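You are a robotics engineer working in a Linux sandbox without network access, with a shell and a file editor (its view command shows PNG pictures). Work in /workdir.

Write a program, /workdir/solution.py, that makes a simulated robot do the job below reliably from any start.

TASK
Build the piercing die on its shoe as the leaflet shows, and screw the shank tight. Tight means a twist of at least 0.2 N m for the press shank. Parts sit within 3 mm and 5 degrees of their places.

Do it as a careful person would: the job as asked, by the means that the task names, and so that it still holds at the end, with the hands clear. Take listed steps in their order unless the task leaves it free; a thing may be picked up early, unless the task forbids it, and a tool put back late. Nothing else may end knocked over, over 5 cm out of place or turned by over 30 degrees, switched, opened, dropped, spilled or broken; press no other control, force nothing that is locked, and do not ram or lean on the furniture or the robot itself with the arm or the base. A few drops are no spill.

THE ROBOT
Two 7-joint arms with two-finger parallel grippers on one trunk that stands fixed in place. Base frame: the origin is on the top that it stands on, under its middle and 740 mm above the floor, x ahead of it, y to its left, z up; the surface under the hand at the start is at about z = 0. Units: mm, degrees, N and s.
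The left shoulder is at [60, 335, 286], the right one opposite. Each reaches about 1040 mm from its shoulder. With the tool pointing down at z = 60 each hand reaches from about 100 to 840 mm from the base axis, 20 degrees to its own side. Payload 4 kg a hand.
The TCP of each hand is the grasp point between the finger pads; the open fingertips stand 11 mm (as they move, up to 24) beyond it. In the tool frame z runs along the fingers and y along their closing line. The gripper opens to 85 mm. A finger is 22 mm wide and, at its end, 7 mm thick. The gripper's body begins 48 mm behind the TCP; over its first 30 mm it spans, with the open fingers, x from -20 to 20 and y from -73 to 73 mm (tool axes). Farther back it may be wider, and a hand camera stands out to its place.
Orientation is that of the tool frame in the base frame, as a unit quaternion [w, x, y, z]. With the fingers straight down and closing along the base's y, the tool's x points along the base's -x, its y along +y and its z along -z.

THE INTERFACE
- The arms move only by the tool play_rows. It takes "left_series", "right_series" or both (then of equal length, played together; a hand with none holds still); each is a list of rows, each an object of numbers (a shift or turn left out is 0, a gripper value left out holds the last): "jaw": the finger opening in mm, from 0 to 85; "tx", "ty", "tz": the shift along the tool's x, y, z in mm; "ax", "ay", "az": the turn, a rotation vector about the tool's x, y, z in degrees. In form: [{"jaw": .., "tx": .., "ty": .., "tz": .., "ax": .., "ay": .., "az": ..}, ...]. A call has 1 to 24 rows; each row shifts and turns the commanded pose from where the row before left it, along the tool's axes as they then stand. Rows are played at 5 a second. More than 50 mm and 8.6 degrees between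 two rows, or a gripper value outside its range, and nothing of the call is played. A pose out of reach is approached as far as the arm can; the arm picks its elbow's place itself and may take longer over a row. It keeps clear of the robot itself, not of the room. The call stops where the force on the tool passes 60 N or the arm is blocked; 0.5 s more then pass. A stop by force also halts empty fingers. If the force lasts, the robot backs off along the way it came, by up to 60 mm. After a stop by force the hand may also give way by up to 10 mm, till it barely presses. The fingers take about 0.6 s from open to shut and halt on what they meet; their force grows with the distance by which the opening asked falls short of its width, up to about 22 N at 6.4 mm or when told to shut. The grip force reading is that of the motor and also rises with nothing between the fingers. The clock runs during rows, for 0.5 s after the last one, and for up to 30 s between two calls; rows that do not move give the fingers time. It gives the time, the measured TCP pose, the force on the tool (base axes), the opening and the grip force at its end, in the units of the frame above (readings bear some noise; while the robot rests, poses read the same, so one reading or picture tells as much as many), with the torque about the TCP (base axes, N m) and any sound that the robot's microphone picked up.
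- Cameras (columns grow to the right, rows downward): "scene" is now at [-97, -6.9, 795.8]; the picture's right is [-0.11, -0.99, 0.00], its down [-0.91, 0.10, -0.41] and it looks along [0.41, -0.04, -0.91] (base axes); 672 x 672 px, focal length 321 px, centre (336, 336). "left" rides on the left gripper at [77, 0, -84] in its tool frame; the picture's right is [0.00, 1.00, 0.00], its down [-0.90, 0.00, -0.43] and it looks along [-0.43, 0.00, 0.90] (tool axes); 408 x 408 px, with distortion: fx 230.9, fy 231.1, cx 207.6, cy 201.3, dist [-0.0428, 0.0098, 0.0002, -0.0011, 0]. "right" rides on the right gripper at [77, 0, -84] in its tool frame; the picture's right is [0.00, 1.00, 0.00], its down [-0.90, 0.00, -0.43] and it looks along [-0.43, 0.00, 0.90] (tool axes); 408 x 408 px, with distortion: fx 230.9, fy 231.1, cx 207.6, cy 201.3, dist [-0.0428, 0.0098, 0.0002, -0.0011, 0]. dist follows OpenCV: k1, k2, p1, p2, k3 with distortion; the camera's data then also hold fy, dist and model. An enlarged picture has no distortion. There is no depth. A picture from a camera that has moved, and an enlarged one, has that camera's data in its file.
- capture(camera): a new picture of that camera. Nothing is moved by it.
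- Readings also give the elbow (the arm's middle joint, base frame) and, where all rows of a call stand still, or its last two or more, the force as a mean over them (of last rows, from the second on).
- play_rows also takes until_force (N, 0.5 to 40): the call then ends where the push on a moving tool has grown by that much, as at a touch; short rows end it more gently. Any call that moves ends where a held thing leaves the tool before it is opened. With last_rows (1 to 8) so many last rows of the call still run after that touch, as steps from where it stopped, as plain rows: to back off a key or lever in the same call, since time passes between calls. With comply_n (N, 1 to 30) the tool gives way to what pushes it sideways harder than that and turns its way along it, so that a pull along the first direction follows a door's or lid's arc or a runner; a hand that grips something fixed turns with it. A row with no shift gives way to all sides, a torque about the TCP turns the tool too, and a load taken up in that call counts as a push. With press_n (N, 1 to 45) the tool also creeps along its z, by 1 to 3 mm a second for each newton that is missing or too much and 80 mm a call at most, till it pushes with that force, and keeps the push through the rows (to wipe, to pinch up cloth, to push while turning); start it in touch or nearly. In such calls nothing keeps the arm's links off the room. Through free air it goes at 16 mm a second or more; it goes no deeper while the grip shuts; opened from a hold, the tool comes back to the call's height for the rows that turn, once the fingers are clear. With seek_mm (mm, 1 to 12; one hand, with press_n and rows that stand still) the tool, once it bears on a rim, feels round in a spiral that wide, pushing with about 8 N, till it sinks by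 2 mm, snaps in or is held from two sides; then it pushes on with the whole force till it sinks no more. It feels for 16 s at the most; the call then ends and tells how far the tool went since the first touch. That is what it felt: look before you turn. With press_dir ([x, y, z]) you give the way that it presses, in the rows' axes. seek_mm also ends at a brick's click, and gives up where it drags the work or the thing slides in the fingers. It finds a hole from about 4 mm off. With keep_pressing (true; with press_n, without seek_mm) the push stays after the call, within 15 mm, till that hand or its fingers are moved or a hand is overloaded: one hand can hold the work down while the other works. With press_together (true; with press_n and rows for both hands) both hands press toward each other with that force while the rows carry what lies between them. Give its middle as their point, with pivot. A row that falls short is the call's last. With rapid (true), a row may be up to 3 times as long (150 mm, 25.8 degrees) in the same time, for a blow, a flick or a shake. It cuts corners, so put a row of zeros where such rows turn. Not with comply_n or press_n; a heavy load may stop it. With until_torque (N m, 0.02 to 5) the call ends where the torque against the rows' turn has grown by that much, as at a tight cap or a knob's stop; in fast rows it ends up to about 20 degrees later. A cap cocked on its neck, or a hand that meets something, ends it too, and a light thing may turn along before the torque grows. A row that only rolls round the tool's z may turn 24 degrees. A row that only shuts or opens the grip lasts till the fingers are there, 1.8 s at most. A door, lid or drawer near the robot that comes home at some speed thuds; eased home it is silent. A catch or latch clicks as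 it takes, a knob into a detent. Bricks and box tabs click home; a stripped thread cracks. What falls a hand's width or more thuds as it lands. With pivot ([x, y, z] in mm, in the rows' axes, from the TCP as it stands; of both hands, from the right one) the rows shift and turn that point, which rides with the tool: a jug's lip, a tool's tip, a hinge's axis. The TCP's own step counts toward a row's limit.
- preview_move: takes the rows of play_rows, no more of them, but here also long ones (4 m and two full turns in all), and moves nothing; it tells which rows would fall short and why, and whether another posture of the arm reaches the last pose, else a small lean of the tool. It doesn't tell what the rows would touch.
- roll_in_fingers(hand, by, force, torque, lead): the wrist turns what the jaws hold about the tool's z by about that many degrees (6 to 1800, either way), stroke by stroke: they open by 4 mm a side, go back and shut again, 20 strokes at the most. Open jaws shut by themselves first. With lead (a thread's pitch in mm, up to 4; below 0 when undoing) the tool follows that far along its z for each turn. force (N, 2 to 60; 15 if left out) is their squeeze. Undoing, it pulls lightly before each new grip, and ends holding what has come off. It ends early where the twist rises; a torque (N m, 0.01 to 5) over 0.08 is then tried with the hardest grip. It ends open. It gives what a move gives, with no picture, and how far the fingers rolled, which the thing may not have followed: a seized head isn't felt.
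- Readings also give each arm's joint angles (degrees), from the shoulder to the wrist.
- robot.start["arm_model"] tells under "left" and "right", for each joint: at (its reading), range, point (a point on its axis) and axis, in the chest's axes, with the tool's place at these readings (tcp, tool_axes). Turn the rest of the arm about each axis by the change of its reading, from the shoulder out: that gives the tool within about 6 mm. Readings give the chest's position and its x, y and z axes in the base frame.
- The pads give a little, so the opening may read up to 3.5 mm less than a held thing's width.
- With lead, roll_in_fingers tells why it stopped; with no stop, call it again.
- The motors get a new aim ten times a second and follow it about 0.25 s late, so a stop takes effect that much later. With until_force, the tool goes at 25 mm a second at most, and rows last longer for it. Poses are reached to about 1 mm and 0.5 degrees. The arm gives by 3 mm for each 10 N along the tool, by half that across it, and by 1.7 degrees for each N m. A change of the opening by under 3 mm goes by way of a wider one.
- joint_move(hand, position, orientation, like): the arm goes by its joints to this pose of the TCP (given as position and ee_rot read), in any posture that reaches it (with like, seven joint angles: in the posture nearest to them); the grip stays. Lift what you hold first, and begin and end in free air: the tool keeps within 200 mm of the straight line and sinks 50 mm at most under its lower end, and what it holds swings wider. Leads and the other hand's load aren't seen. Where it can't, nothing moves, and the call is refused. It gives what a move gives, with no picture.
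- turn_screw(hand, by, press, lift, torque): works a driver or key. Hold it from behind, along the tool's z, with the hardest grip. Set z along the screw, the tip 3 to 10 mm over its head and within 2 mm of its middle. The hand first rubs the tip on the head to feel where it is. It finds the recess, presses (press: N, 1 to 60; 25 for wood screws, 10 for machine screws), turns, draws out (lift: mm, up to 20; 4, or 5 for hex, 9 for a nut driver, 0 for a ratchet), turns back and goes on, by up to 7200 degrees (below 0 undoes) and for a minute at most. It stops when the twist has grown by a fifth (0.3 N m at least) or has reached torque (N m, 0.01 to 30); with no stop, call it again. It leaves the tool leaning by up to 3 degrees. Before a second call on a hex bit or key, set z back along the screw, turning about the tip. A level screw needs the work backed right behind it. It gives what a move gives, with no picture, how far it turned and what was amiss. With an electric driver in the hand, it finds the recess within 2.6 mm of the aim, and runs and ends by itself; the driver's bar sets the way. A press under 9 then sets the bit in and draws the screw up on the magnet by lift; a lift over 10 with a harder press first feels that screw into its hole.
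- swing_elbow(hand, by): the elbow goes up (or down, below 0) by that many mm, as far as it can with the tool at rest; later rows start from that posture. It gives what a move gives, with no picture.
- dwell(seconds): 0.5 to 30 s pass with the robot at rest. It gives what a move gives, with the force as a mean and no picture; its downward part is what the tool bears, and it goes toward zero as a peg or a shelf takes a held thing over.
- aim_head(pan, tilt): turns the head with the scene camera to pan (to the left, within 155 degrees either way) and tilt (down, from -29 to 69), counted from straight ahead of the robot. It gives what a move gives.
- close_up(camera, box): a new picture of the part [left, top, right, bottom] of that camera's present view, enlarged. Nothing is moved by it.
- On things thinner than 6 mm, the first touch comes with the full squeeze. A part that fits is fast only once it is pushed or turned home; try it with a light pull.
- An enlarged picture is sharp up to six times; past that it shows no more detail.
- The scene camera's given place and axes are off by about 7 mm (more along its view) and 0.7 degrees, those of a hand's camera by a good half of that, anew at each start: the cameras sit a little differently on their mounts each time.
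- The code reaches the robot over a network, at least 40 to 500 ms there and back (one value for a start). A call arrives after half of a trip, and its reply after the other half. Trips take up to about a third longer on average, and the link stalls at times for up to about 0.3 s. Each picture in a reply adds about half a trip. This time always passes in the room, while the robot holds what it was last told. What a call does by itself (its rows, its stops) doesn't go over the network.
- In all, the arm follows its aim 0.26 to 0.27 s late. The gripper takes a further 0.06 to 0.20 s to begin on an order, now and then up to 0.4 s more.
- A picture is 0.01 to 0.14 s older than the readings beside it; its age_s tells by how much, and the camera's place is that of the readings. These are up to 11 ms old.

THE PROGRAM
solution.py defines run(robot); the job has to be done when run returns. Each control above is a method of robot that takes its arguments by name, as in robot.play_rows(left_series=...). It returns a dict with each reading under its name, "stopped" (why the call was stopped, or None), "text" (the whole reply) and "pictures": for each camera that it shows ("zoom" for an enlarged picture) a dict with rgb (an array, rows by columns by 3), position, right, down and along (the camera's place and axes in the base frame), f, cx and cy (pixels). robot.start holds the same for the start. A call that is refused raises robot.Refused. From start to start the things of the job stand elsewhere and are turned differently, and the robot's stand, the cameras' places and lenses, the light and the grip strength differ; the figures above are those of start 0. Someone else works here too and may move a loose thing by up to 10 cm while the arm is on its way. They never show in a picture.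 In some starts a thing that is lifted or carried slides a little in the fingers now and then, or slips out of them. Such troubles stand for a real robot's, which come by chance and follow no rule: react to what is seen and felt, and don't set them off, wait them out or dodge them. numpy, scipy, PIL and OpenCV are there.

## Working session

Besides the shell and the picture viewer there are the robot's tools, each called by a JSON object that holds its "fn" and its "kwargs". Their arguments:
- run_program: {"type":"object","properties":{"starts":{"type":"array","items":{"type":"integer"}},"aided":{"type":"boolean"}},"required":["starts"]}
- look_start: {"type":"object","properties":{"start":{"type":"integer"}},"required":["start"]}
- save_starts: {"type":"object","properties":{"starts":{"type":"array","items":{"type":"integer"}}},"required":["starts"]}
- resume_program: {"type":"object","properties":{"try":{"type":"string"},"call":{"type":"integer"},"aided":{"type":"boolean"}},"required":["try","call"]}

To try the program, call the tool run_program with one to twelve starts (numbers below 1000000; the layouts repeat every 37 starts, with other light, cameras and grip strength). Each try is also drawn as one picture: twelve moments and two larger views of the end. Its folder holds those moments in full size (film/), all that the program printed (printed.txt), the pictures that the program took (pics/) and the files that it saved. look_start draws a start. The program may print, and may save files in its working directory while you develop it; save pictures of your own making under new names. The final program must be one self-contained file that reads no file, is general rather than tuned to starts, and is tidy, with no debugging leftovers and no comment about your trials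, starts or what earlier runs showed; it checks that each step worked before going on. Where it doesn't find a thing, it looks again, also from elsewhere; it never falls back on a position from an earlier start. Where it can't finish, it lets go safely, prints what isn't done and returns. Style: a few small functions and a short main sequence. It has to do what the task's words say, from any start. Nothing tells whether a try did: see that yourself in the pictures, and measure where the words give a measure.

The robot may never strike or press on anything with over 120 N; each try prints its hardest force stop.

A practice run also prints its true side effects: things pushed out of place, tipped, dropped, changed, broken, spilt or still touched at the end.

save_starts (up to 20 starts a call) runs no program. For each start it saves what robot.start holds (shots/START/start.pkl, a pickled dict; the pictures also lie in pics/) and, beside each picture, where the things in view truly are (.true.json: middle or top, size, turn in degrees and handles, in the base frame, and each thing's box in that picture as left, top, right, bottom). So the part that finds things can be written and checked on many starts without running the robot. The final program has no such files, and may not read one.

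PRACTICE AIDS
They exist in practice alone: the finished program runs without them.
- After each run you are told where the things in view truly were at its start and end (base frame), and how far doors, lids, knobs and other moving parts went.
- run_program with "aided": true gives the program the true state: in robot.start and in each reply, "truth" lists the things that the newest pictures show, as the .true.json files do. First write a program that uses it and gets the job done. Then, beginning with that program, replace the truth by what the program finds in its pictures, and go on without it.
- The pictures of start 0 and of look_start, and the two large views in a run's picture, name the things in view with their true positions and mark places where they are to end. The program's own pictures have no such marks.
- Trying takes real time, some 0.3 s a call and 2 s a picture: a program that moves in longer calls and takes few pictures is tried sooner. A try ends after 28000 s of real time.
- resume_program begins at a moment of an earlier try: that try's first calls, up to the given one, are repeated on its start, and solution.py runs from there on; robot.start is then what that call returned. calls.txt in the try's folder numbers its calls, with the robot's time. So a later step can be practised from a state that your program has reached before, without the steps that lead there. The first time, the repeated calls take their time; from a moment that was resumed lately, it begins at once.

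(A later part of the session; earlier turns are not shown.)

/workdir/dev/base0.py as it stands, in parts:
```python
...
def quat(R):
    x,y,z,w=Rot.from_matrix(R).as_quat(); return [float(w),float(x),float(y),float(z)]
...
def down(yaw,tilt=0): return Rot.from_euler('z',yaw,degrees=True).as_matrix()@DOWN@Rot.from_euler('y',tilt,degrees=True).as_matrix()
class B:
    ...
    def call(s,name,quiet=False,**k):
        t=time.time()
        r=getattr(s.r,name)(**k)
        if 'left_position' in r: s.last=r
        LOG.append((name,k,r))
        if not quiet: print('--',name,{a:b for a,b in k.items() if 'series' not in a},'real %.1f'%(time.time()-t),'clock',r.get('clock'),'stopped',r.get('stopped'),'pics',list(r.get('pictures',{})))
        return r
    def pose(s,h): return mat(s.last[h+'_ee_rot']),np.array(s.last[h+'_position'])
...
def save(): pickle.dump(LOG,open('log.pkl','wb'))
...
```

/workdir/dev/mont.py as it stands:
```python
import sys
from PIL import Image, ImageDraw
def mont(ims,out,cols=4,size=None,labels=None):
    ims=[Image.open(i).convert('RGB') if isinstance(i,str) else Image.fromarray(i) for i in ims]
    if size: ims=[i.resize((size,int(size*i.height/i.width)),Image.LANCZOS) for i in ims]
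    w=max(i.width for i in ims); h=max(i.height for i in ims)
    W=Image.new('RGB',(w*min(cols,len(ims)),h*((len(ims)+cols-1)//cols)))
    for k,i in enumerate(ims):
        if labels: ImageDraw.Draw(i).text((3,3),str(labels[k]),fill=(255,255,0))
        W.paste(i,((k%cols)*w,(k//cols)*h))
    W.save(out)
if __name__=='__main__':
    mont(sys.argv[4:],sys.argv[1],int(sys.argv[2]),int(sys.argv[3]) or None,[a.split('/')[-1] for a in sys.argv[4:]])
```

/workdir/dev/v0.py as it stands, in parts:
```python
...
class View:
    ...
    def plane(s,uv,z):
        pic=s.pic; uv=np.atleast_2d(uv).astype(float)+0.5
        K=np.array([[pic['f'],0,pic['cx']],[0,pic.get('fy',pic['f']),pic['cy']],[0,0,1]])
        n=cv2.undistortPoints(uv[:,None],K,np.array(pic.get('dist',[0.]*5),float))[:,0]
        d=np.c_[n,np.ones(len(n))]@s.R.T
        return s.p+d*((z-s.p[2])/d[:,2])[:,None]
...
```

{"fn": "run_program", "kwargs": {"starts": [0], "aided": true}}

```text
start 0: the program ran to its end; ended at 55 s after 46 calls; force stops 0; side effects: none; picture: runs/005_start0/film.png
truly, at the start (base frame, mm): guide pillar middle [412.0, 313.0, 74.0], turned -72.0 degrees; die button middle [304.0, 107.0, 8.0], turned -121.0 degrees; die spring middle [330.0, 161.0, 25.0], turned -26.0 degrees; round punch middle [488.0, -128.0, 29.0], turned 9.0 degrees; guide pillar middle [426.0, 270.0, 74.0], turned -72.0 degrees; die button middle [116.0, 76.0, 8.0], turned -37.0 degrees; die spring middle [157.0, -34.0, 25.0], turned -67.0 degrees; round punch middle [241.0, 49.0, 29.0], turned -157.0 degrees; die block middle [284.0, 267.0, 8.0], turned 177.0 degrees; stripper bridge middle [272.0, -38.0, 7.0], turned -91.0 degrees; punch plate middle [119.0, -150.0, 8.0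], turned -140.0 degrees; top plate middle [285.0, -321.0, 8.0], turned -106.0 degrees; press shank middle [458.0, -369.0, 34.0], turned -85.0 degrees; shank holder middle [475.0, -300.0, 17.0], turned -90.0 degrees; pillar holder middle [430.0, 256.0, 17.0], turned -72.0 degrees; leaflet middle [624.0, -40.0, 133.0], turned -90.0 degrees
truly, at the end (base frame, mm): guide pillar middle [412.0, 313.0, 74.0], turned -72.0 degrees; die button middle [304.0, 107.0, 8.0], turned -121.0 degrees; die spring middle [330.0, 161.0, 25.0], turned -26.0 degrees; round punch middle [488.0, -128.0, 29.0], turned 9.0 degrees; guide pillar middle [426.0, 270.0, 74.0], turned -72.0 degrees; die button middle [116.0, 76.0, 8.0], turned -37.0 degrees; die spring middle [157.0, -34.0, 25.0], turned -67.0 degrees; round punch middle [241.0, 49.0, 29.0], turned -157.0 degrees; die block middle [284.0, 267.0, 8.0], turned 177.0 degrees; stripper bridge middle [272.0, -38.0, 7.0], turned -91.0 degrees; punch plate middle [119.0, -150.0, 8.0], turned -140.0 degrees; top plate middle [285.0, -321.0, 8.0], turned -106.0 degrees; press shank middle [458.0, -369.0, 34.0], turned -85.0 degrees; pillar holder middle [430.0, 256.0, 17.0], turned -72.0 degrees; shank holder middle [475.0, -300.0, 17.0], turned -90.0 degrees; leaflet middle [624.0, -40.0, 133.0], turned -90.0 degrees
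.0] F [-0.8, -0.1, 3.1] None None 35.5
step [0, 0, 0] {} moved [0. 0. 0.] at [330.1 379.7  20.3] [0.0, -0.001, 1.0, 0.0] F [-1.0, -0.4, 3.8] [-0.09, -0.08, 3.7] None 36.7
step [0, 0, 10] {} moved [ 0.4 -0.2  8.7] at [330.5 379.5  29. ] [0.0, -0.001, 1.0, 0.001] F [0.1, 0.3, -0.2] None None 37.6
-- play_rows {} real 1.3 clock 39.2 stopped None pics []
   open 25.4 grip 0.0 F [-0.2, -0.1, 0.7]
-- play_rows {} real 0.8 clock 40.1 stopped None pics []
   err [-0.7  0.5  0.3] [ 0.11  0.   -0.46] F [0.1, -0.3, -0.2] T [0.0, 0.0, -0.03] q [-30.9, 32.9, -26.7, 137.5, 49.3, 18.8, 140.7] open 25.4
step [0, 0, -30] {'until_force': 4} moved [  0.1  -0.4 -11.4] at [329.4 380.1  23.9] [-0.001, 0.003, 1.0, 0.0] F [0.1, -1.0, 1.8] None stopped in row 8 (left hand): the force on the tool changed by as much as was asked; the commanded pose now lies on the row's line, as far along as the tool got 42.2
step [0, 0, 0] {} moved [0.3 0.1 0. ] at [329.7 380.2  23.9] [0.0, 0.004, 1.0, 0.0] F [0.3, 0.2, -0.1] [-0.25, 0.04, 0.4] None 43.5
step [0, 0, -1] {} moved [0.  0.1 0. ] at [329.7 380.3  23.9] [0.0, 0.003, 1.0, 0.0] F [-1.5, 0.7, 3.0] None None 44.3
step [0, 0, 0] {} moved [0. 0. 0.] at [329.7 380.3  23.9] [0.0, 0.003, 1.0, 0.0] F [-0.6, 0.9, 3.1] [-0.28, 0.08, 3.51] None 45.5
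step [0, 0, 10] {} moved [ 0.1 -0.3  8.8] at [329.8 380.   32.7] [0.0, 0.003, 1.0, 0.001] F [-0.6, -0.9, 0.3] None None 46.4
-- play_rows {} real 1.0 clock 48.0 stopped None pics []
   open 0.0 grip 16.4 F [-0.6, 0.1, 0.4]
-- play_rows {} real 1.3 clock 48.8 stopped None pics []
   err [-0.7  0.4  0.2] [0.11 0.   0.11] F [0.2, -1.3, -0.2] T [0.0, -0.01, -0.03] q [-30.8, 32.9, -26.7, 137.5, 49.5, 18.8, 140.0] open 0.0
step [0, 0, -30] {'until_force': 4} moved [  0.6  -0.1 -11.2] at [329.9 380.3  24. ] [0.0, 0.0, 1.0, 0.0] F [-0.2, 0.0, 0.9] None stopped in row 8 (left hand): the force on the tool changed by as much as was asked; the commanded pose now lies on the row's line, as far along as the tool got 51.0
step [0, 0, 0] {} moved [0.1 0.1 0. ] at [330.  380.4  24. ] [0.0, 0.0, 1.0, 0.0] F [-0.2, 0.4, 0.5] [-0.25, -0.26, 0.63] None 52.2
step [0, 0, -1] {} moved [0. 0. 0.] at [330.  380.4  24. ] [0.0, 0.0, 1.0, 0.001] F [-1.6, -0.6, 4.3] None None 53.1
step [0, 0, 0] {} moved [0. 0. 0.] at [330.  380.4  24. ] [0.0, 0.0, 1.0, 0.001] F [-0.2, 0.1, 3.8] [-0.35, -0.25, 3.35] None 54.3
step [0, 0, 10] {} moved [0.4 0.6 9.7] at [330.4 381.   33.7] [0.002, -0.001, 1.0, -0.002] F [-0.2, 0.5, -0.1] None None 55.1
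```

```bash
cd /workdir; cat > dev/last.sh <<'EOF'
#!/bin/bash
ls -d /workdir/runs/* | sort | tail -${1:-1}
EOF
chmod +x dev/last.sh; grep -v -e '^right' -e '^chest' -e '^-- play' $(dev/last.sh)/printed.txt | cut -c1-260 | head -48
```

```text
   err [ 0.  -0.4 -2. ] [-0.23  0.    0.  ] F [0.0, -0.4, 0.0] T [-0.01, 0.03, 0.05] q [-40.3, 18.5, -35.9, 132.0, 18.8, 34.3, 170.1] open 85.1
step [0, 0, 0] {} moved [ 0.1 -0.1  0.5] at [330.1 379.5 118.5] [0.0, 0.0, 1.0, 0.0] F [-0.4, 0.2, 0.0] [0.03, 0.01, -0.03] None 3.1
step [0, 0, 0] {} moved [0. 0. 0.] at [330.1 379.5 118.5] [0.0, 0.0, 1.0, 0.0] F [0.6, 0.2, 0.3] [0.14, -0.08, 0.11] None 3.9
step [0.3, 0, 0] {} moved [-0.2  0.   0.3] at [329.9 379.5 118.8] [0.0, -0.001, 1.0, 0.0] F [-0.1, 0.3, -0.5] None None 4.8
step [0.3, 0, 0] {} moved [1.2 0.  0.8] at [331.1 379.5 119.6] [0.0, -0.001, 1.0, 0.0] F [-0.9, -0.4, 0.2] None None 5.7
step [0.3, 0, 0] {} moved [0. 0. 0.] at [331.1 379.5 119.6] [0.0, -0.001, 1.0, 0.0] F [0.3, 0.4, 0.1] None None 6.5
step [-0.3, 0, 0] {} moved [ 0.1  0.  -0.1] at [331.2 379.5 119.5] [0.0, 0.0, 1.0, 0.0] F [-0.1, -0.3, 0.8] None None 7.4
step [-0.3, 0, 0] {} moved [0.  0.  0.2] at [331.2 379.5 119.7] [0.001, 0.0, 1.0, 0.0] F [0.9, 0.6, -0.4] None None 8.2
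step [-0.3, 0, 0] {} moved [-1.3  0.2 -0.1] at [329.9 379.7 119.6] [0.0, -0.001, 1.0, 0.0] F [-0.1, -0.6, 0.1] None None 9.0
step [0, 1, 0] {} moved [ 0.5  1.4 -0.1] at [330.4 381.1 119.5] [0.0, -0.001, 1.0, 0.0] F [-0.5, 0.5, -0.3] None None 9.8
step [0, -1, 0] {} moved [-0.4 -1.2 -0.1] at [330.  379.9 119.4] [0.0, 0.0, 1.0, 0.0] F [0.0, 0.5, -0.6] None None 10.7
step [0, 0, 1] {} moved [-0.1  0.3  1.2] at [329.9 380.2 120.6] [0.0, -0.001, 1.0, 0.0] F [-0.2, 0.2, 0.0] None None 11.5
step [0, 0, -1] {} moved [ 0.  -0.4 -1.2] at [329.9 379.8 119.4] [0.0, 0.0, 1.0, 0.0] F [0.0, 1.0, 0.5] None None 12.4
step [0, 0, -1] {} moved [ 0.2  0.1 -1. ] at [330.1 379.9 118.4] [0.0, 0.0, 1.0, 0.0] F [0.1, -0.1, -0.2] None None 13.2
step [5, 0, 0] {} moved [ 5.1  0.1 -0.2] at [335.2 380.  118.2] [0.0, -0.001, 1.0, 0.0] F [0.6, -0.2, -0.4] None None 14.1
step [-5, 0, 0] {} moved [-5.   0.5 -0.1] at [330.2 380.5 118.1] [0.001, -0.001, 1.0, 0.0] F [-0.3, 0.1, -0.5] None None 14.9
step [0, 0, 0] {} moved [-0.2  0.   0. ] at [330.  380.5 118.1] [0.0, -0.001, 1.0, 0.0] F [0.1, -0.9, 0.1] [-0.1, -0.15, 0.19] None 15.8
step [0, 0, 0] {} moved [0. 0. 0.] at [330.  380.5 118.1] [0.0, -0.001, 1.0, 0.0] F [-0.2, 0.1, -0.8] [0.01, 0.09, -0.07] None 17.0
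   open 85.1 grip 0.1 F [-0.5, 0.4, -0.1]
   err [-0.9 -0.4  1. ] [-0.11  0.    0.  ] F [-0.4, 0.7, 0.0] T [0.0, -0.01, -0.02] q [-30.5, 32.6, -26.2, 137.5, 48.2, 18.6, 141.3] open 85.1
step [0, 0, -30] {'until_force': 4} moved [  0.7   0.  -25.2] at [329.8 379.6  10.8] [0.0, -0.001, 1.0, 0.0] F [0.7, 0.0, 1.0] None stopped in row 14 (left hand): the force on the tool changed by as much as was asked; the commanded pose now lies on the row's l
clock: 23.1
left_position: [329.8, 379.6, 10.8]
left_ee_rot: [0.0, -0.001, 1.0, 0.0]
left_contact_force: [0.7, 0.0, 1.0]
left_ft_torque: [0.05, 0.01, 0.01]
left_opening: 85.1
left_grasp_force: 0.1
left_joint angles: [-22.9, 36.0, -16.3, 138.4, 55.2, 11.6, 134.9]
left_elbow: [281.1, 430.5, 627.0]
left joints allow a turn about the tool's z of: [60.0, -360.0]
head pan, tilt: [-6.2, 65.6]
stopped in row 14 (left hand): the force on the tool changed by as much as was asked; the commanded pose now lies on the row's line, as far along as the tool got
step [0, 0, 0] {} moved [0.2 0.  0. ] at [330.  379.6  10.8] [0.0, -0.001, 1.0, 0.0] F [0.7, -0.2, 0.2] [-0.12, -0.11, 0.17] None 24.4
step [0, 0, -1] {} moved [0.1 0.  0. ] at [330.1 379.6  10.8] [0.0, 0.0, 1.0, 0.0] F [-1.9, 0.0, 3.7] None None 25.3
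step [0, 0, 0] {} moved [0. 0. 0.] at [330.1 379.6  10.8] [0.0, 0.0, 1.0, 0.0] F [-2.0, -0.2, 3.9] [-1.59, 0.25, 4.08] None 26.5
step [0, 0, 10] {} moved [0.5 0.2 9.1] at [330.6 379.8  19.9] [0.001, -0.001, 1.0, 0.0] F [-0.7, 0.0, -0.2] None None 27.5
   open 54.3 grip 0.5 F [0.4, -0.4, 1.0]
   err [0.4 0.5 0.4] [0.11 0.   0.11] F [0.2, -0.1, 0.1] T [0.01, -0.02, -0.02] q [-30.6, 32.8, -26.4, 137.3, 48.8, 18.8, 140.6] open 53.9
step [0, 0, -30] {'until_force': 4} moved [ -0.4  -0.9 -15. ] at [330.  379.6  20.4] [0.0, 0.0, 1.0, 0.0] F [1.3, -0.1, 0.4] None stopped in row 9 (left hand): the force on the tool changed by as much as was asked; the commanded pose now lies on the row's line
step [0, 0, 0] {} moved [0.1 0.1 0. ] at [330.1 379.7  20.4] [0.0, -0.001, 1.0, 0.0] F [-0.5, 1.5, 0.4] [0.13, -0.33, 0.58] None 34.6
step [0, 0, -1] {} moved [ 0.   0.  -0.1] at [330.1 379.7  20.3] [0.0, -0.001, 1.0, 0.0] F [-0.8, -0.1, 3.1] None None 35.5
step [0, 0, 0] {} moved [0. 0. 0.] at [330.1 379.7  20.3] [0.0, -0.001, 1.0, 0.0] F [-1.0, -0.4, 3.8] [-0.09, -0.08, 3.7] None 36.7
step [0, 0, 10] {} moved [ 0.4 -0.2  8.7] at [330.5 379.5  29. ] [0.0, -0.001, 1.0, 0.001] F [0.1, 0.3, -0.2] None None 37.6
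   open 25.4 grip 0.0 F [-0.2, -0.1, 0.7]
   err [-0.7  0.5  0.3] [ 0.11  0.   -0.46] F [0.1, -0.3, -0.2] T [0.0, 0.0, -0.03] q [-30.9, 32.9, -26.7, 137.5, 49.3, 18.8, 140.7] open 25.4
step [0, 0, -30] {'until_force': 4} moved [  0.1  -0.4 -11.4] at [329.4 380.1  23.9] [-0.001, 0.003, 1.0, 0.0] F [0.1, -1.0, 1.8] None stopped in row 8 (left hand): the force on the tool changed by as much as was asked; the commanded pose now lies on the row's
step [0, 0, 0] {} moved [0.3 0.1 0. ] at [329.7 380.2  23.9] [0.0, 0.004, 1.0, 0.0] F [0.3, 0.2, -0.1] [-0.25, 0.04, 0.4] None 43.5
```

```bash
cd /workdir
cat > dev/e4.py <<'EOF'
def tip(w): return np.interp(w,[0,25,40,54,70,85],[24,23.9,22.7,20.4,16.3,10.8])
OUT=open('out.txt','w')
def P(*a): print(*a,file=OUT,flush=True)
class H:
    def __init__(s,b,h): s.b=b;s.h=h;s.R,s.p=b.pose(h)
    def r(s,k): return s.b.last[s.h+'_'+k]
    def go(s,R,p,step=40,ang=8,jaw=None,tag=None,**k):
        p=np.array(p,float); rv=Rot.from_matrix(s.R.T@R).as_rotvec()
        n=int(max(1,np.ceil(np.linalg.norm(p-s.p)/step),np.ceil(np.degrees(np.linalg.norm(rv))/ang))); out=[]
        for i in range(n):
            t=(s.R@Rot.from_rotvec(rv*i/n).as_matrix()).T@(p-s.p)/n
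            row=dict(zip(('tx','ty','tz','ax','ay','az'),map(float,[*t,*np.degrees(rv)/n])))
            if jaw is not None: row['jaw']=jaw
            out.append(row)
        for i in range(0,n,24):
            r=s.b.call('play_rows',quiet=True,**{s.h+'_series':out[i:i+24]},**k)
            if r['stopped']: break
        s.R,s.p=R,p; Rm,pm=s.b.pose(s.h)
        if r['stopped']: s.p=pm
        if tag or r['stopped']: P(tag,'err',np.round(pm-p,1),np.round(Rot.from_matrix(Rm@R.T).as_rotvec(degrees=True),1),'F',s.r('contact_force'),'T',s.r('ft_torque'),'open',s.r('opening'),(r['stopped'] or '')[:50],r.get('sound',''),[k for k in r if 'soun' in k or 'hear' in k])
        return r
    def fine(s,R,p):
        s.go(R,p)
        for i in range(3):
            Rm,pm=s.b.pose(s.h); e=p-pm
            if np.linalg.norm(e[:2])<0.3: break
            s.go(s.R,s.p+0.7*e)
    def jm(s,R,p):
        s.b.call('joint_move',quiet=True,hand=s.h,position=[float(x) for x in p],orientation=quat(R)); s.R,s.p=R,np.array(p,float)
    def jaw(s,w,n=3): s.b.call('play_rows',quiet=True,**{s.h+'_series':[{'jaw':w}]*n})
    def truth(s,name):
        r=s.b.call('capture',camera=s.h,quiet=True)
        P('   truth',[(t['centre'],t['yaw'],t['tilt']) for t in r['truth'] if t['name']==name])
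def run(robot):
    b=B(robot); L=H(b,'left'); Rr=H(b,'right')
    def job(a,name,xy,yaw,w,zt,dst,dyaw,z0,zin,dz=0):
        P('==',name)
        z=zt+tip(w); a.jaw(w+20,1)
        a.jm(down(yaw),[*xy,230]); a.go(down(yaw),[*xy,z+40]); a.fine(down(yaw),np.array([*xy,z])); a.jaw(0,4)
        P('  grip',a.r('opening'),a.r('grasp_force'),a.r('contact_force'))
        a.go(a.R,[*xy,z+30],step=10); a.go(a.R,[*xy,250])
        r=b.call('dwell',seconds=1,quiet=True); P('  weight',r[a.h+'_mean force'],a.r('ft_torque')); a.truth(name)
        a.jm(down(dyaw),[*dst,250]); zz=z+z0
        a.go(a.R,[*dst,zz+zin+15]); a.fine(a.R,np.array([*dst,zz+zin+4])); a.truth(name)
        r=a.go(a.R,a.p+[0,0,-(zin+4+(4 if dz==0 else -dz))],step=4,tag='insert',until_force=12); P('   z left',b.pose(a.h)[1][2]-zz, r['text'].split('\n')[-2:])
        a.truth(name)
        a.jaw(w+12,3); P([l for l in b.last['text'].split('\n') if not l.startswith(('left','right','chest','head'))]); a.go(a.R,a.p+[0,0,50]); a.truth(name); a.go(a.R,[*dst,250])
    try:
        Rr.jm(down(0),[400,-420,300])
        S=lambda d:(390.0,-39.4+d)
        job(L,'die block',(283.7,267.1),-2.7,48,3,S(0),90,25,29)
        job(L,'die button',(304,106.9),0,20,8,S(20),90,25,16,dz=9)
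        job(L,'die button',(116,76),90,20,8,S(-20),90,25,16,dz=9)
        job(L,'stripper bridge',(272.2,-37.7),89.3,48,3,S(0),90,41,13)
        job(L,'guide pillar',(425.5,270.5),108,16,108,S(-78),90,-8,20)
        job(L,'guide pillar',(412,313),108,16,108,S(78),90,-8,20)
        job(L,'die spring',(330,161),0,25,30,S(78),90,30,97)
        job(L,'die spring',(157,-34),90,25,30,S(-78),90,30,97)
    finally: save()
EOF
cat dev/base0.py dev/e4.py > solution.py
```

```text
(no output)
```

{"fn": "run_program", "kwargs": {"starts": [0], "aided": true}}

```text
start 0: the program ran to its end; ended at 242 s after 189 calls; force stops 0; side effects: none; picture: runs/006_start0/film.png
truly, at the start (base frame, mm): guide pillar middle [412.0, 313.0, 74.0], turned -72.0 degrees; die button middle [304.0, 107.0, 8.0], turned -121.0 degrees; die spring middle [330.0, 161.0, 25.0], turned -26.0 degrees; round punch middle [488.0, -128.0, 29.0], turned 9.0 degrees; guide pillar middle [426.0, 270.0, 74.0], turned -72.0 degrees; die button middle [116.0, 76.0, 8.0], turned -37.0 degrees; die spring middle [157.0, -34.0, 25.0], turned -67.0 degrees; round punch middle [241.0, 49.0, 29.0], turned -157.0 degrees; die block middle [284.0, 267.0, 8.0], turned 177.0 degrees; stripper bridge middle [272.0, -38.0, 7.0], turned -91.0 degrees; punch plate middle [119.0, -150.0, 8.0], turned -140.0 degrees; top plate middle [285.0, -321.0, 8.0], turned -106.0 degrees; press shank middle [458.0, -369.0, 34.0], turned -85.0 degrees; shank holder middle [475.0, -300.0, 17.0], turned -90.0 degrees; pillar holder middle [430.0, 256.0, 17.0], turned -72.0 degrees; leaflet middle [624.0, -40.0, 133.0], turned -90.0 degrees
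truly, at the end (base frame, mm): guide pillar middle [390.0, 38.0, 66.0], turned -90.0 degrees; die spring middle [389.0, 39.0, 55.0], turned 64.0 degrees; round punch middle [488.0, -128.0, 29.0], turned 9.0 degrees; guide pillar middle [390.0, -118.0, 66.0], turned -85.0 degrees; die spring middle [391.0, -118.0, 55.0], turned -67.0 degrees; round punch middle [241.0, 49.0, 29.0], turned -157.0 degrees; die block middle [390.0, -40.0, 33.0], turned -90.0 degrees; stripper bridge middle [390.0, -40.0, 48.0], turned -90.0 degrees; punch plate middle [119.0, -150.0, 8.0], turned -140.0 degrees; top plate middle [285.0, -321.0, 8.0], turned -106.0 degrees; press shank middle [458.0, -369.0, 34.0], turned -85.0 degrees; leaflet middle [624.0, -40.0, 133.0], turned -90.0 degrees; shank holder middle [475.0, -300.0, 17.0], turned -90.0 degrees; pillar holder middle [430.0, 256.0, 17.0], turned -72.0 degrees
```

```bash
cd /workdir; cut -c1-260 $(dev/last.sh)/out.txt
```

```text
== die block
  grip 48.1 21.7 [0.1, -0.1, 0.2]
  weight [-0.05, 0.04, -5.16] [0.04, -0.01, -0.02]
   truth [([284.0, 267.0, 233.0], 177.0, 0)]
   truth [([390.0, -40.0, 67.0], -90.0, 0)]
insert err [ 0.2 -0.4  3.3] [-0.2  0.  -0.2] F [0.0, 0.2, 0.4] T [0.18, 0.06, 0.05] open 48.1   []
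   z left -0.18571428571428328 ['chest axes: [[1.0, 0.0, 0.0], [0.0, 1.0, 0.0], [0.0, 0.0, 1.0]]', 'head pan, tilt: [-6.2, 65.6]']
   truth [([390.0, -40.0, 33.0], -90.0, 0)]
['clock: 34.3']
   truth [([390.0, -40.0, 33.0], -90.0, 0)]
== die button
  grip 19.8 21.4 [0.2, 0.1, -0.1]
  weight [-0.09, 0.08, -0.16] [-0.03, 0.01, 0.0]
   truth [([303.0, 107.0, 227.0], -121.0, 0), ([116.0, 76.0, 8.0], -37.0, 0)]
   truth [([390.0, -20.0, 54.0], -31.0, 0), ([116.0, 76.0, 8.0], -37.0, 0)]
insert err [ 0.1  0.  -0.3] [0. 0. 0.] F [0.0, 0.2, -0.5] T [0.0, 0.02, 0.0] open 19.8   []
   z left 8.679999999999993 ['chest axes: [[1.0, 0.0, 0.0], [0.0, 1.0, 0.0], [0.0, 0.0, 1.0]]', 'head pan, tilt: [-6.2, 65.6]']
   truth [([390.0, -20.0, 42.0], -31.0, 0), ([116.0, 76.0, 8.0], -37.0, 0)]
['clock: 65.9']
   truth [([390.0, -20.0, 33.0], -34.0, 0), ([116.0, 76.0, 8.0], -37.0, 0)]
== die button
  grip 19.3 21.8 [-0.4, 0.5, -0.2]
  weight [0.05, 0.05, -0.19] [0.03, -0.03, -0.01]
   truth [([390.0, -20.0, 33.0], -34.0, 0), ([116.0, 77.0, 225.0], -37.0, 0)]
   truth [([390.0, -20.0, 33.0], -34.0, 0), ([389.0, -59.0, 53.0], -43.0, 0)]
insert err [ 0.2 -0.3 -0.4] [0.  0.  0.1] F [-0.2, 0.0, -1.2] T [-0.01, 0.0, -0.01] open 19.3   []
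   z left 8.579999999999998 ['chest axes: [[1.0, 0.0, 0.0], [0.0, 1.0, 0.0], [0.0, 0.0, 1.0]]', 'head pan, tilt: [-6.2, 65.6]']
   truth [([390.0, -20.0, 33.0], -34.0, 0), ([390.0, -59.0, 41.0], -43.0, 0)]
['clock: 92.1']
   truth [([390.0, -20.0, 33.0], -34.0, 0), ([390.0, -60.0, 33.0], -45.0, 0)]
== stripper bridge
  grip 48.2 21.3 [-0.4, 0.6, 0.6]
  weight [-0.15, -0.11, -1.68] [0.0, -0.01, 0.0]
   truth [([272.0, -37.0, 232.0], -91.0, 0)]
   truth [([390.0, -39.0, 65.0], -90.0, 0)]
insert err [-0.3 -0.5  3.9] [0. 0. 0.] F [-2.4, 1.9, 9.2] T [-0.02, 0.09, -0.06] open 48.2   []
   z left 0.11428571428571388 ['chest axes: [[1.0, 0.0, 0.0001], [0.0, 1.0, 0.0], [-0.0001, 0.0, 1.0]]', 'head pan, tilt: [-6.2, 65.6]']
   truth [([390.0, -40.0, 48.0], -90.0, 0)]
['clock: 117.5']
   truth [([390.0, -40.0, 48.0], -90.0, 0)]
== guide pillar
  grip 16.0 21.6 [-0.1, -0.2, -0.6]
  weight [-0.2, 0.05, -2.08] [-0.01, -0.02, 0.02]
   truth [([412.0, 313.0, 74.0], -72.0, 0), ([425.0, 270.0, 190.0], -68.0, 0)]
   truth [([412.0, 313.0, 74.0], -72.0, 0), ([390.0, -118.0, 88.0], -85.0, 0)]
insert err [ 0.5 -1.2  5.7] [-0.2 -0.1  0. ] F [-1.4, 1.6, 7.8] T [0.06, 0.08, 0.04] open 16.0   []
   z left 1.7639999999999958 ['chest axes: [[1.0, 0.0, 0.0001], [0.0, 1.0, 0.0], [-0.0001, 0.0, 1.0]]', 'head pan, tilt: [-6.2, 65.6]']
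   truth [([412.0, 313.0, 74.0], -72.0, 0), ([390.0, -118.0, 66.0], -85.0, 1)]
['clock: 145.6']
   truth [([412.0, 313.0, 74.0], -72.0, 0), ([390.0, -118.0, 66.0], -85.0, 0)]
== guide pillar
  grip 15.8 21.1 [-0.3, 0.0, 0.4]
  weight [0.13, 0.07, -2.09] [-0.04, 0.0, 0.0]
   truth [([411.0, 312.0, 192.0], -72.0, 0), ([390.0, -118.0, 66.0], -85.0, 0)]
   truth [([390.0, 38.0, 90.0], -90.0, 0), ([390.0, -118.0, 66.0], -85.0, 0)]
insert err [ 0.3 -1.1  3.8] [ 0.   0.  -0.2] F [-1.4, 0.6, 5.5] T [0.05, 0.06, 0.01] open 15.8   []
   z left -0.2360000000000042 ['chest axes: [[1.0, 0.0, 0.0001], [0.0, 1.0, 0.0], [-0.0001, 0.0, 1.0]]', 'head pan, tilt: [-6.2, 65.6]']
   truth [([390.0, 38.0, 66.0], -90.0, 0), ([390.0, -118.0, 66.0], -85.0, 0)]
['clock: 170.0']
   truth [([390.0, 38.0, 66.0], -90.0, 0), ([390.0, -118.0, 66.0], -85.0, 0)]
== die spring
  grip 27.3 21.8 [0.0, 0.3, -0.2]
  weight [-0.09, -0.15, -0.65] [0.02, 0.0, -0.01]
   truth [([330.0, 161.0, 220.0], -26.0, 0), ([157.0, -34.0, 25.0], -67.0, 0)]
   truth [([390.0, 39.0, 156.0], 64.0, 0), ([157.0, -34.0, 25.0], -67.0, 0)]
insert err [-0.4  0.1  3.9] [-0.1 -0.1 -0.2] F [-1.7, 1.4, 7.6] T [0.03, 0.0, 0.01] open 27.3   []
   z left -0.10000000000000853 ['chest axes: [[1.0, 0.0, 0.0001], [0.0, 1.0, 0.0], [-0.0001, 0.0, 1.0]]', 'head pan, tilt: [-6.2, 65.6]']
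   truth [([390.0, 39.0, 55.0], 64.0, 0), ([157.0, -34.0, 25.0], -67.0, 0)]
['clock: 205.4']
   truth [([389.0, 39.0, 55.0], 64.0, 0), ([157.0, -34.0, 25.0], -67.0, 0)]
== die spring
  grip 27.1 21.8 [0.0, -0.1, 0.8]
  weight [0.25, 0.1, -0.77] [-0.03, 0.02, 0.0]
   truth [([389.0, 39.0, 55.0], 64.0, 0), ([157.0, -35.0, 220.0], -67.0, 0)]
   truth [([389.0, 39.0, 55.0], 64.0, 0), ([391.0, -118.0, 156.0], -67.0, 0)]
insert err [ 0.3 -0.5  4.2] [-0.  -0.2 -0.2] F [-1.3, 0.6, 6.0] T [0.08, 0.08, -0.02] open 27.1   []
   z left 0.09999999999999432 ['chest axes: [[1.0, 0.0, 0.0001], [0.0, 1.0, 0.0], [-0.0001, 0.0, 1.0]]', 'head pan, tilt: [-6.2, 65.6]']
   truth [([389.0, 39.0, 55.0], 64.0, 0), ([391.0, -119.0, 55.0], -67.0, 0)]
['clock: 239.3']
   truth [([389.0, 39.0, 55.0], 64.0, 0), ([391.0, -118.0, 55.0], -67.0, 0)]
```

```bash
cd /workdir; python3 - <<'EOF'
s=open('dev/e4.py').read()
i=s.index("        Rr.jm(down(0),[400,-420,300])")
s=s[:i]+'''        S=lambda d:(390.0,-39.6+d)
        job(L,'round punch',(240.9,49.3),0,15,45,(300,150),0,0,5) if 0 else None
        L.jm(down(0),[400,350,300])
        job(Rr,'punch plate',(119.3,-148.9),-140+180,54,3,S(0),90,80,47)
        Rr.jm(down(0),[400,-420,300])
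        job(L,'round punch',(240.9,49.3),0,15,48,S(20),90,49,47)
        job(L,'round punch',(488,-128),90,15,48,S(-20),90,49,47)
        L.jm(down(0),[400,350,300])
        job(Rr,'top plate',(285.3,-320.7),74,54,3,S(0),90,96,31)
        job(Rr,'press shank',(458,-368.7),90,24,48,S(0),90,86,26)
        a=Rr; a.go(a.R,[*S(0),190]); a.truth('press shank')
    finally: save()
'''
s=s.replace("a.truth(name)\n        r=a.go","a.truth(name)\n        r=a.go").replace("P('   z left',b.pose(a.h)[1][2]-zz, r['text'].split('\\n')[-2:])","P('   z left',b.pose(a.h)[1][2]-zz)")
open('dev/e5.py','w').write(s)
EOF
cat dev/base0.py dev/e5.py > solution.py
```

```text
(no output)
```

{"fn": "resume_program", "kwargs": {"try": "006_start0", "call": 189, "aided": true}}

```text
start 0: the program ran to its end; ended at 427 s after 128 calls; force stops 0; side effects: none; picture: runs/007_start0/film.png
truly, at the start (base frame, mm): guide pillar middle [412.0, 313.0, 74.0], turned -72.0 degrees; die button middle [304.0, 107.0, 8.0], turned -121.0 degrees; die spring middle [330.0, 161.0, 25.0], turned -26.0 degrees; round punch middle [488.0, -128.0, 29.0], turned 9.0 degrees; guide pillar middle [426.0, 270.0, 74.0], turned -72.0 degrees; die button middle [116.0, 76.0, 8.0], turned -37.0 degrees; die spring middle [157.0, -34.0, 25.0], turned -67.0 degrees; round punch middle [241.0, 49.0, 29.0], turned -157.0 degrees; die block middle [284.0, 267.0, 8.0], turned 177.0 degrees; stripper bridge middle [272.0, -38.0, 7.0], turned -91.0 degrees; punch plate middle [119.0, -150.0, 8.0], turned -140.0 degrees; top plate middle [285.0, -321.0, 8.0], turned -106.0 degrees; press shank middle [458.0, -369.0, 34.0], turned -85.0 degrees; shank holder middle [475.0, -300.0, 17.0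], turned -90.0 degrees; pillar holder middle [430.0, 256.0, 17.0], turned -72.0 degrees; leaflet middle [624.0, -40.0, 133.0], turned -90.0 degrees
truly, at the end (base frame, mm): guide pillar middle [390.0, 38.0, 66.0], turned -90.0 degrees; die spring middle [390.0, 39.0, 55.0], turned 64.0 degrees; round punch middle [390.0, -59.0, 37.0], turned 13.0 degrees; guide pillar middle [390.0, -118.0, 66.0], turned -87.0 degrees; die spring middle [391.0, -118.0, 55.0], turned -66.0 degrees; round punch middle [390.0, -19.0, 37.0], turned -68.0 degrees; die block middle [390.0, -40.0, 33.0], turned -90.0 degrees; stripper bridge middle [390.0, -40.0, 48.0], turned -90.0 degrees; punch plate middle [119.0, -150.0, 8.0], turned -140.0 degrees; top plate middle [390.0, -40.0, 88.0], turned -90.0 degrees; press shank middle [390.0, -41.0, 104.0], turned -82.0 degrees; leaflet middle [624.0, -40.0, 133.0], turned -90.0 degrees; pillar holder middle [430.0, 256.0, 17.0], turned -72.0 degrees; shank holder middle [475.0, -300.0, 17.0], turned -90.0 degrees
```

```bash
cd /workdir; cut -c1-200 $(dev/last.sh)/out.txt; tail -2 $(dev/last.sh)/calls.txt
```

```text
== punch plate
  grip 0.0 16.5 [-0.6, -0.8, 0.6]
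  weight [-0.13, 0.15, 0.04] [0.02, -0.01, -0.02]
   truth [([119.0, -150.0, 8.0], -140.0, 0)]
   truth [([119.0, -150.0, 8.0], -140.0, 0)]
insert err [-0.1 -0.8  0.4] [ 0.   0.2 -0.2] F [-0.4, 0.0, 0.1] T [0.01, -0.02, 0.0] open 0.0   []
   z left -3.3000000000000114
   truth [([119.0, -150.0, 8.0], -140.0, 0)]
['clock: 288.8']
   truth [([119.0, -150.0, 8.0], -140.0, 0)]
== round punch
  grip 15.2 21.9 [0.3, 0.1, -0.1]
  weight [0.09, -0.06, -0.35] [-0.02, 0.0, 0.01]
   truth [([488.0, -128.0, 29.0], 9.0, 0), ([241.0, 50.0, 208.0], -157.0, 1)]
   truth [([488.0, -128.0, 29.0], 9.0, 0), ([389.0, -21.0, 128.0], -67.0, 1)]
insert err [ 0.4 -0.1  0.4] [ 0.2 -0.  -0.2] F [0.7, -0.4, -0.3] T [-0.02, 0.01, 0.0] open 15.2   []
   z left -4.039999999999992
   truth [([488.0, -128.0, 29.0], 9.0, 0), ([390.0, -20.0, 74.0], -67.0, 1)]
['clock: 323.5']
   truth [([488.0, -128.0, 29.0], 9.0, 0), ([390.0, -19.0, 37.0], -68.0, 0)]
== round punch
  grip 14.5 22.0 [-0.8, 0.0, -0.3]
  weight [0.14, 0.13, -0.38] [0.02, 0.01, 0.0]
   truth [([488.0, -127.0, 205.0], 9.0, 0), ([390.0, -19.0, 37.0], -68.0, 0)]
   truth [([389.0, -58.0, 129.0], 9.0, 0), ([390.0, -19.0, 37.0], -68.0, 0)]
insert err [-0.3 -0.4 -0.2] [-0.2  0.  -0.2] F [0.2, -0.7, -0.7] T [0.02, 0.01, 0.01] open 14.5   []
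   z left -3.539999999999992
   truth [([390.0, -59.0, 74.0], 9.0, 0), ([390.0, -19.0, 37.0], -68.0, 0)]
['clock: 351.2']
   truth [([390.0, -59.0, 37.0], 13.0, 0), ([390.0, -19.0, 37.0], -68.0, 0)]
== top plate
  grip 54.1 21.7 [0.5, 1.1, 2.0]
  weight [-0.16, 0.11, -3.99] [0.0, 0.01, 0.01]
   truth [([297.0, -322.0, 263.0], -106.0, 0)]
   truth [([390.0, -41.0, 135.0], -90.0, 1)]
insert err [-0.1  0.3 -0.5] [-0.1 -0.1  0. ] F [-0.2, 1.6, -4.8] T [0.05, -0.01, -0.02] open 54.1   []
   z left -4.0
   truth [([390.0, -41.0, 95.0], -90.0, 1)]
['clock: 393.4']
   truth [([390.0, -40.0, 88.0], -90.0, 0)]
== press shank
  grip 24.8 21.6 [0.7, -0.2, -0.8]
  weight [-0.02, -0.13, -1.71] [-0.01, 0.01, -0.02]
   truth [([458.0, -371.0, 212.0], -85.0, 1)]
   truth [([390.0, -40.0, 149.0], -85.0, 1)]
insert err [ 0.3 -0.2 -0.5] [0. 0. 0.] F [-1.0, -0.1, -1.7] T [0.0, -0.04, 0.0] open 24.8   []
   z left -4.603999999999985
   truth [([390.0, -41.0, 115.0], -85.0, 1)]
['clock: 423.3']
   truth [([390.0, -41.0, 104.0], -82.0, 0)]
   truth [([390.0, -41.0, 104.0], -82.0, 0)]
316 426.6 s play_rows
317 426.7 s capture
```

```bash
cd /workdir
python3 dev/mont.py /tmp/m.png 3 0 shots/7/pics/000_scene.png shots/12/pics/000_scene.png shots/15/pics/000_scene.png; python3 - <<'EOF'
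import pickle
for s in range(20):
    d=pickle.load(open(f'/workdir/shots/{s}/start.pkl','rb'))
    print(s,d['left_elbow'],d['left_joint angles'],d['right_elbow'],d['right_joint angles'])
EOF
```

```text
0 [193.6, 338.0, 684.6] [-0.6, 19.2, -36.1, 88.9, 11.5, 75.7, 143.2] [219.4, -525.3, 624.8] [-48.7, 37.5, -89.7, 92.0, 37.5, 88.1, 137.7]
1 [223.1, 353.1, 675.6] [-6.0, 22.4, 34.7, 79.5, -12.7, 82.0, -139.6] [164.9, -256.6, 688.5] [37.3, 17.8, -8.1, 86.2, 2.7, 76.1, 134.3]
2 [258.1, 541.6, 592.5] [131.6, -43.7, 75.5, 86.2, 43.3, 102.7, 130.4] [231.4, -293.1, 665.3] [14.4, 24.7, -26.6, 82.7, 11.2, 75.2, 138.3]
3 [198.8, 195.8, 660.0] [46.7, 26.3, 71.7, 98.1, -25.9, 74.6, -149.6] [216.3, -305.5, 674.9] [11.6, 22.4, -28.4, 80.2, 10.6, 80.1, 140.0]
4 [72.3, 329.0, 707.1] [19.1, 1.7, -11.6, 94.6, 0.3, 83.8, 149.3] [171.0, -395.1, 686.9] [-26.9, 18.2, -63.4, 88.3, 16.3, 83.5, 142.8]
5 [159.8, 393.8, 691.7] [-28.7, 17.0, -61.3, 94.6, 15.2, 77.5, 145.1] [232.1, -286.8, 665.9] [16.2, 25.4, -25.4, 82.4, 11.0, 74.5, 137.6]
6 [134.9, 340.9, 698.5] [-5.6, 11.4, -29.6, 96.6, 5.8, 73.6, 154.9] [169.7, -359.4, 691.6] [-12.3, 16.0, -45.9, 86.1, 11.5, 82.8, 146.0]
7 [132.3, 245.6, 693.6] [56.6, 14.3, 73.8, 88.9, -13.8, 87.1, -162.5] [228.9, -313.7, 668.6] [7.6, 24.4, -32.8, 87.7, 13.6, 72.0, 137.7]
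8 [235.9, 199.2, 643.1] [38.8, 31.1, 61.7, 82.5, -27.3, 82.4, -157.0] [149.7, -289.4, 695.1] [26.3, 13.5, -16.7, 88.9, 4.0, 78.2, 136.6]
9 [209.1, 443.4, 661.7] [-34.0, 27.2, -82.5, 88.2, 26.9, 88.1, 131.4] [179.9, -360.2, 689.3] [-11.1, 17.4, -45.8, 88.2, 12.6, 79.7, 144.3]
10 [202.9, 358.3, 681.2] [-9.2, 20.7, -27.1, 90.6, 9.8, 71.0, 160.3] [183.2, -356.9, 688.0] [-10.3, 17.7, -44.6, 90.5, 12.7, 76.9, 144.2]
11 [148.4, 50.9, 586.8] [-108.8, -43.5, -69.8, 99.2, -40.7, 96.8, -140.0] [207.4, -303.9, 676.6] [12.3, 21.3, -26.2, 79.7, 9.3, 81.2, 141.6]
12 [124.9, 313.8, 700.2] [18.4, 9.3, -21.3, 87.3, 3.4, 84.1, 140.2] [197.4, -362.7, 683.6] [-10.8, 19.9, -46.4, 94.1, 15.0, 72.4, 141.6]
13 [180.2, 353.3, 691.7] [-8.6, 17.0, -21.0, 92.4, 6.3, 71.8, 166.4] [238.2, -295.9, 666.7] [12.9, 26.3, -29.4, 84.7, 13.2, 72.4, 136.2]
14 [116.0, 331.9, 705.0] [3.6, 8.0, -16.9, 91.0, 2.3, 81.3, 159.4] [188.8, -337.6, 686.0] [-0.3, 18.9, -37.3, 83.1, 11.5, 81.8, 142.8]
15 [231.9, 299.4, 674.2] [12.9, 24.6, -26.7, 86.9, 11.4, 71.2, 138.8] [256.0, -495.4, 617.4] [-37.9, 38.6, -79.5, 92.7, 38.4, 81.2, 134.4]
16 [217.8, 336.5, 676.7] [0.3, 22.5, -40.5, 85.5, 14.8, 77.4, 138.1] [274.4, -230.9, 634.6] [26.5, 33.2, 51.7, 80.9, -26.0, 78.3, -154.2]
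17 [208.3, 360.1, 679.7] [-10.4, 21.5, -29.7, 90.7, 11.1, 70.7, 158.8] [174.8, -362.2, 691.8] [-13.0, 17.2, -48.2, 86.4, 12.9, 82.0, 144.2]
18 [150.9, 323.0, 695.2] [7.6, 11.9, 32.3, 102.3, -6.9, 67.8, -153.3] [168.5, -218.4, 676.6] [48.0, 21.9, 0.7, 74.3, -0.3, 83.8, 132.7]
19 [143.5, 299.8, 694.7] [23.9, 12.4, -18.2, 89.2, 3.9, 79.0, 137.5] [170.6, -411.2, 686.3] [-33.8, 19.6, -67.9, 98.3, 18.8, 74.7, 141.9]
```

View /tmp/m.png

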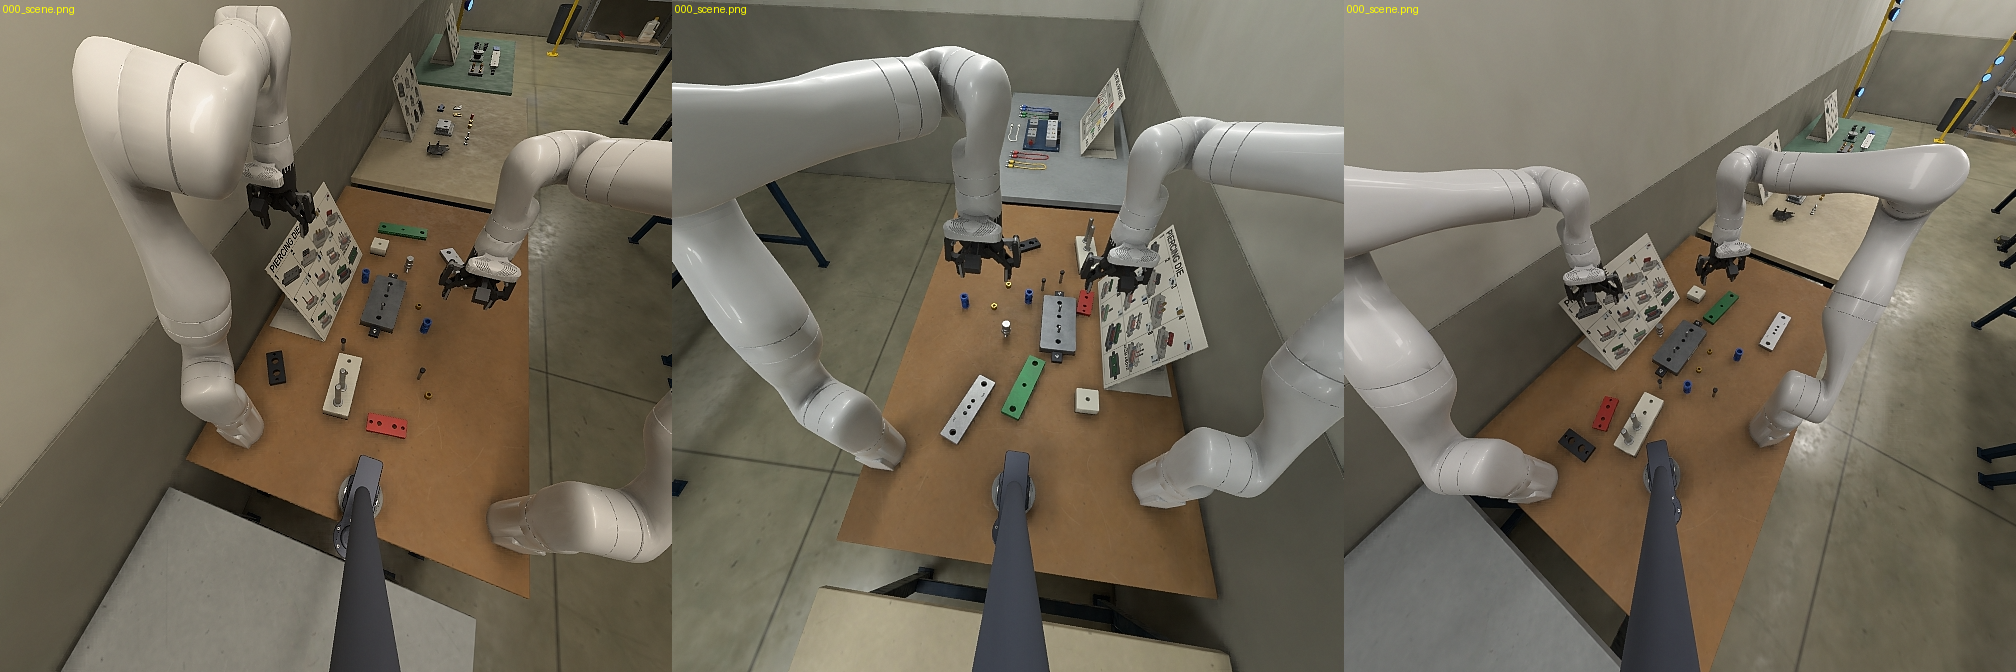

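```bash
cd /workdir; cat > /tmp/w.py <<'EOF'
import sys; sys.path.insert(0,'/workdir/dev')
from v0 import *
np.set_printoptions(suppress=True,precision=0)
def V(s): return View(pickle.load(open(f'/workdir/shots/{s}/start.pkl','rb'))['pictures']['scene'])
v=V(7); print('table7',v.plane([(186,458),(346,186),(529,597)],0))
v0=V(0); print('table0',v0.plane([(117,224),(503,197),(609,440),(54,507)],0))
print('table12',V(12).plane([(838-672,540),(1217-672,598),(1125-672,205)],0))
for z in (0,100,200,260,300,360,460): print(z, v.plane([(0,505),(370,110)],z)[:,1]-90, v0.plane([(80,108),(600,60)],z)[:,0]-390, -V(12).plane([(1139-672,24),(1330-672,495)],z)[:,1]-90)
EOF
python3 /tmp/w.py
cat > dev/e6.py <<'EOF'
def run(robot):
    b=B(robot)
    try:
        r=b.call('joint_move',quiet=True,hand='right',position=[420,-400,330],orientation=quat(down(0)))
        for h,p,R in (('right',[330,-40,250],down(180,-55)),('right',[100,-20,300],down(-90,-30)),('left',[330,0,300],down(150,-60)),('left',[60,-0,420],down(90,-30))):
            try:
                b.call('joint_move',quiet=True,hand=h,position=p,orientation=quat(R)); b.call('capture',camera=h,quiet=True)
            except robot.Refused as e: print('refused',e)
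            if h=='right': b.call('joint_move',quiet=True,hand='right',position=[420,-400,330],orientation=quat(down(0)))
        b.call('joint_move',quiet=True,hand='left',position=[450,130,250],orientation=quat(down(0)))
        b.call('joint_move',quiet=True,hand='right',position=[400,-220,250],orientation=quat(down(0,0)))
        R=np.array([[0,0,1],[0,1,0],[-1,0,0.]]).T
        for w in (30,):
            b.call('joint_move',quiet=True,hand='right',position=[350,-150,230],orientation=quat(Rot.from_euler('x',70,degrees=True).as_matrix()@down(90)@np.diag([-1,-1,1])))
            b.jaw('left',w); b.call('capture',camera='right',quiet=True)
            b.call('joint_move',quiet=True,hand='left',position=[350,100,250],orientation=quat(down(90)));b.call('capture',camera='right',quiet=True)
            b.call('joint_move',quiet=True,hand='left',position=[350,100,250],orientation=quat(down(0)));b.call('capture',camera='right',quiet=True)
    finally: save()
EOF
cat dev/base0.py dev/e6.py > solution.py
```

```text
table7 [[ -52.  436.    0.]
 [1261.  424.    0.]
 [ -59. -382.    0.]]
table0 [[ 732.  614.    0.]
 [ 713. -665.    0.]
 [ -78. -661.    0.]
 [ -81.  612.    0.]]
table12 [[-141.  379.    0.]
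 [-140. -426.    0.]
 [1193. -359.    0.]]
0 [699. 452.] [ 980. 1087.] [670. 649.]
100 [604. 388.] [796. 889.] [574. 556.]
200 [509. 324.] [611. 692.] [479. 463.]
260 [452. 285.] [501. 573.] [422. 408.]
300 [414. 259.] [427. 494.] [384. 370.]
360 [358. 221.] [316. 375.] [326. 315.]
460 [263. 157.] [132. 177.] [231. 222.]
```

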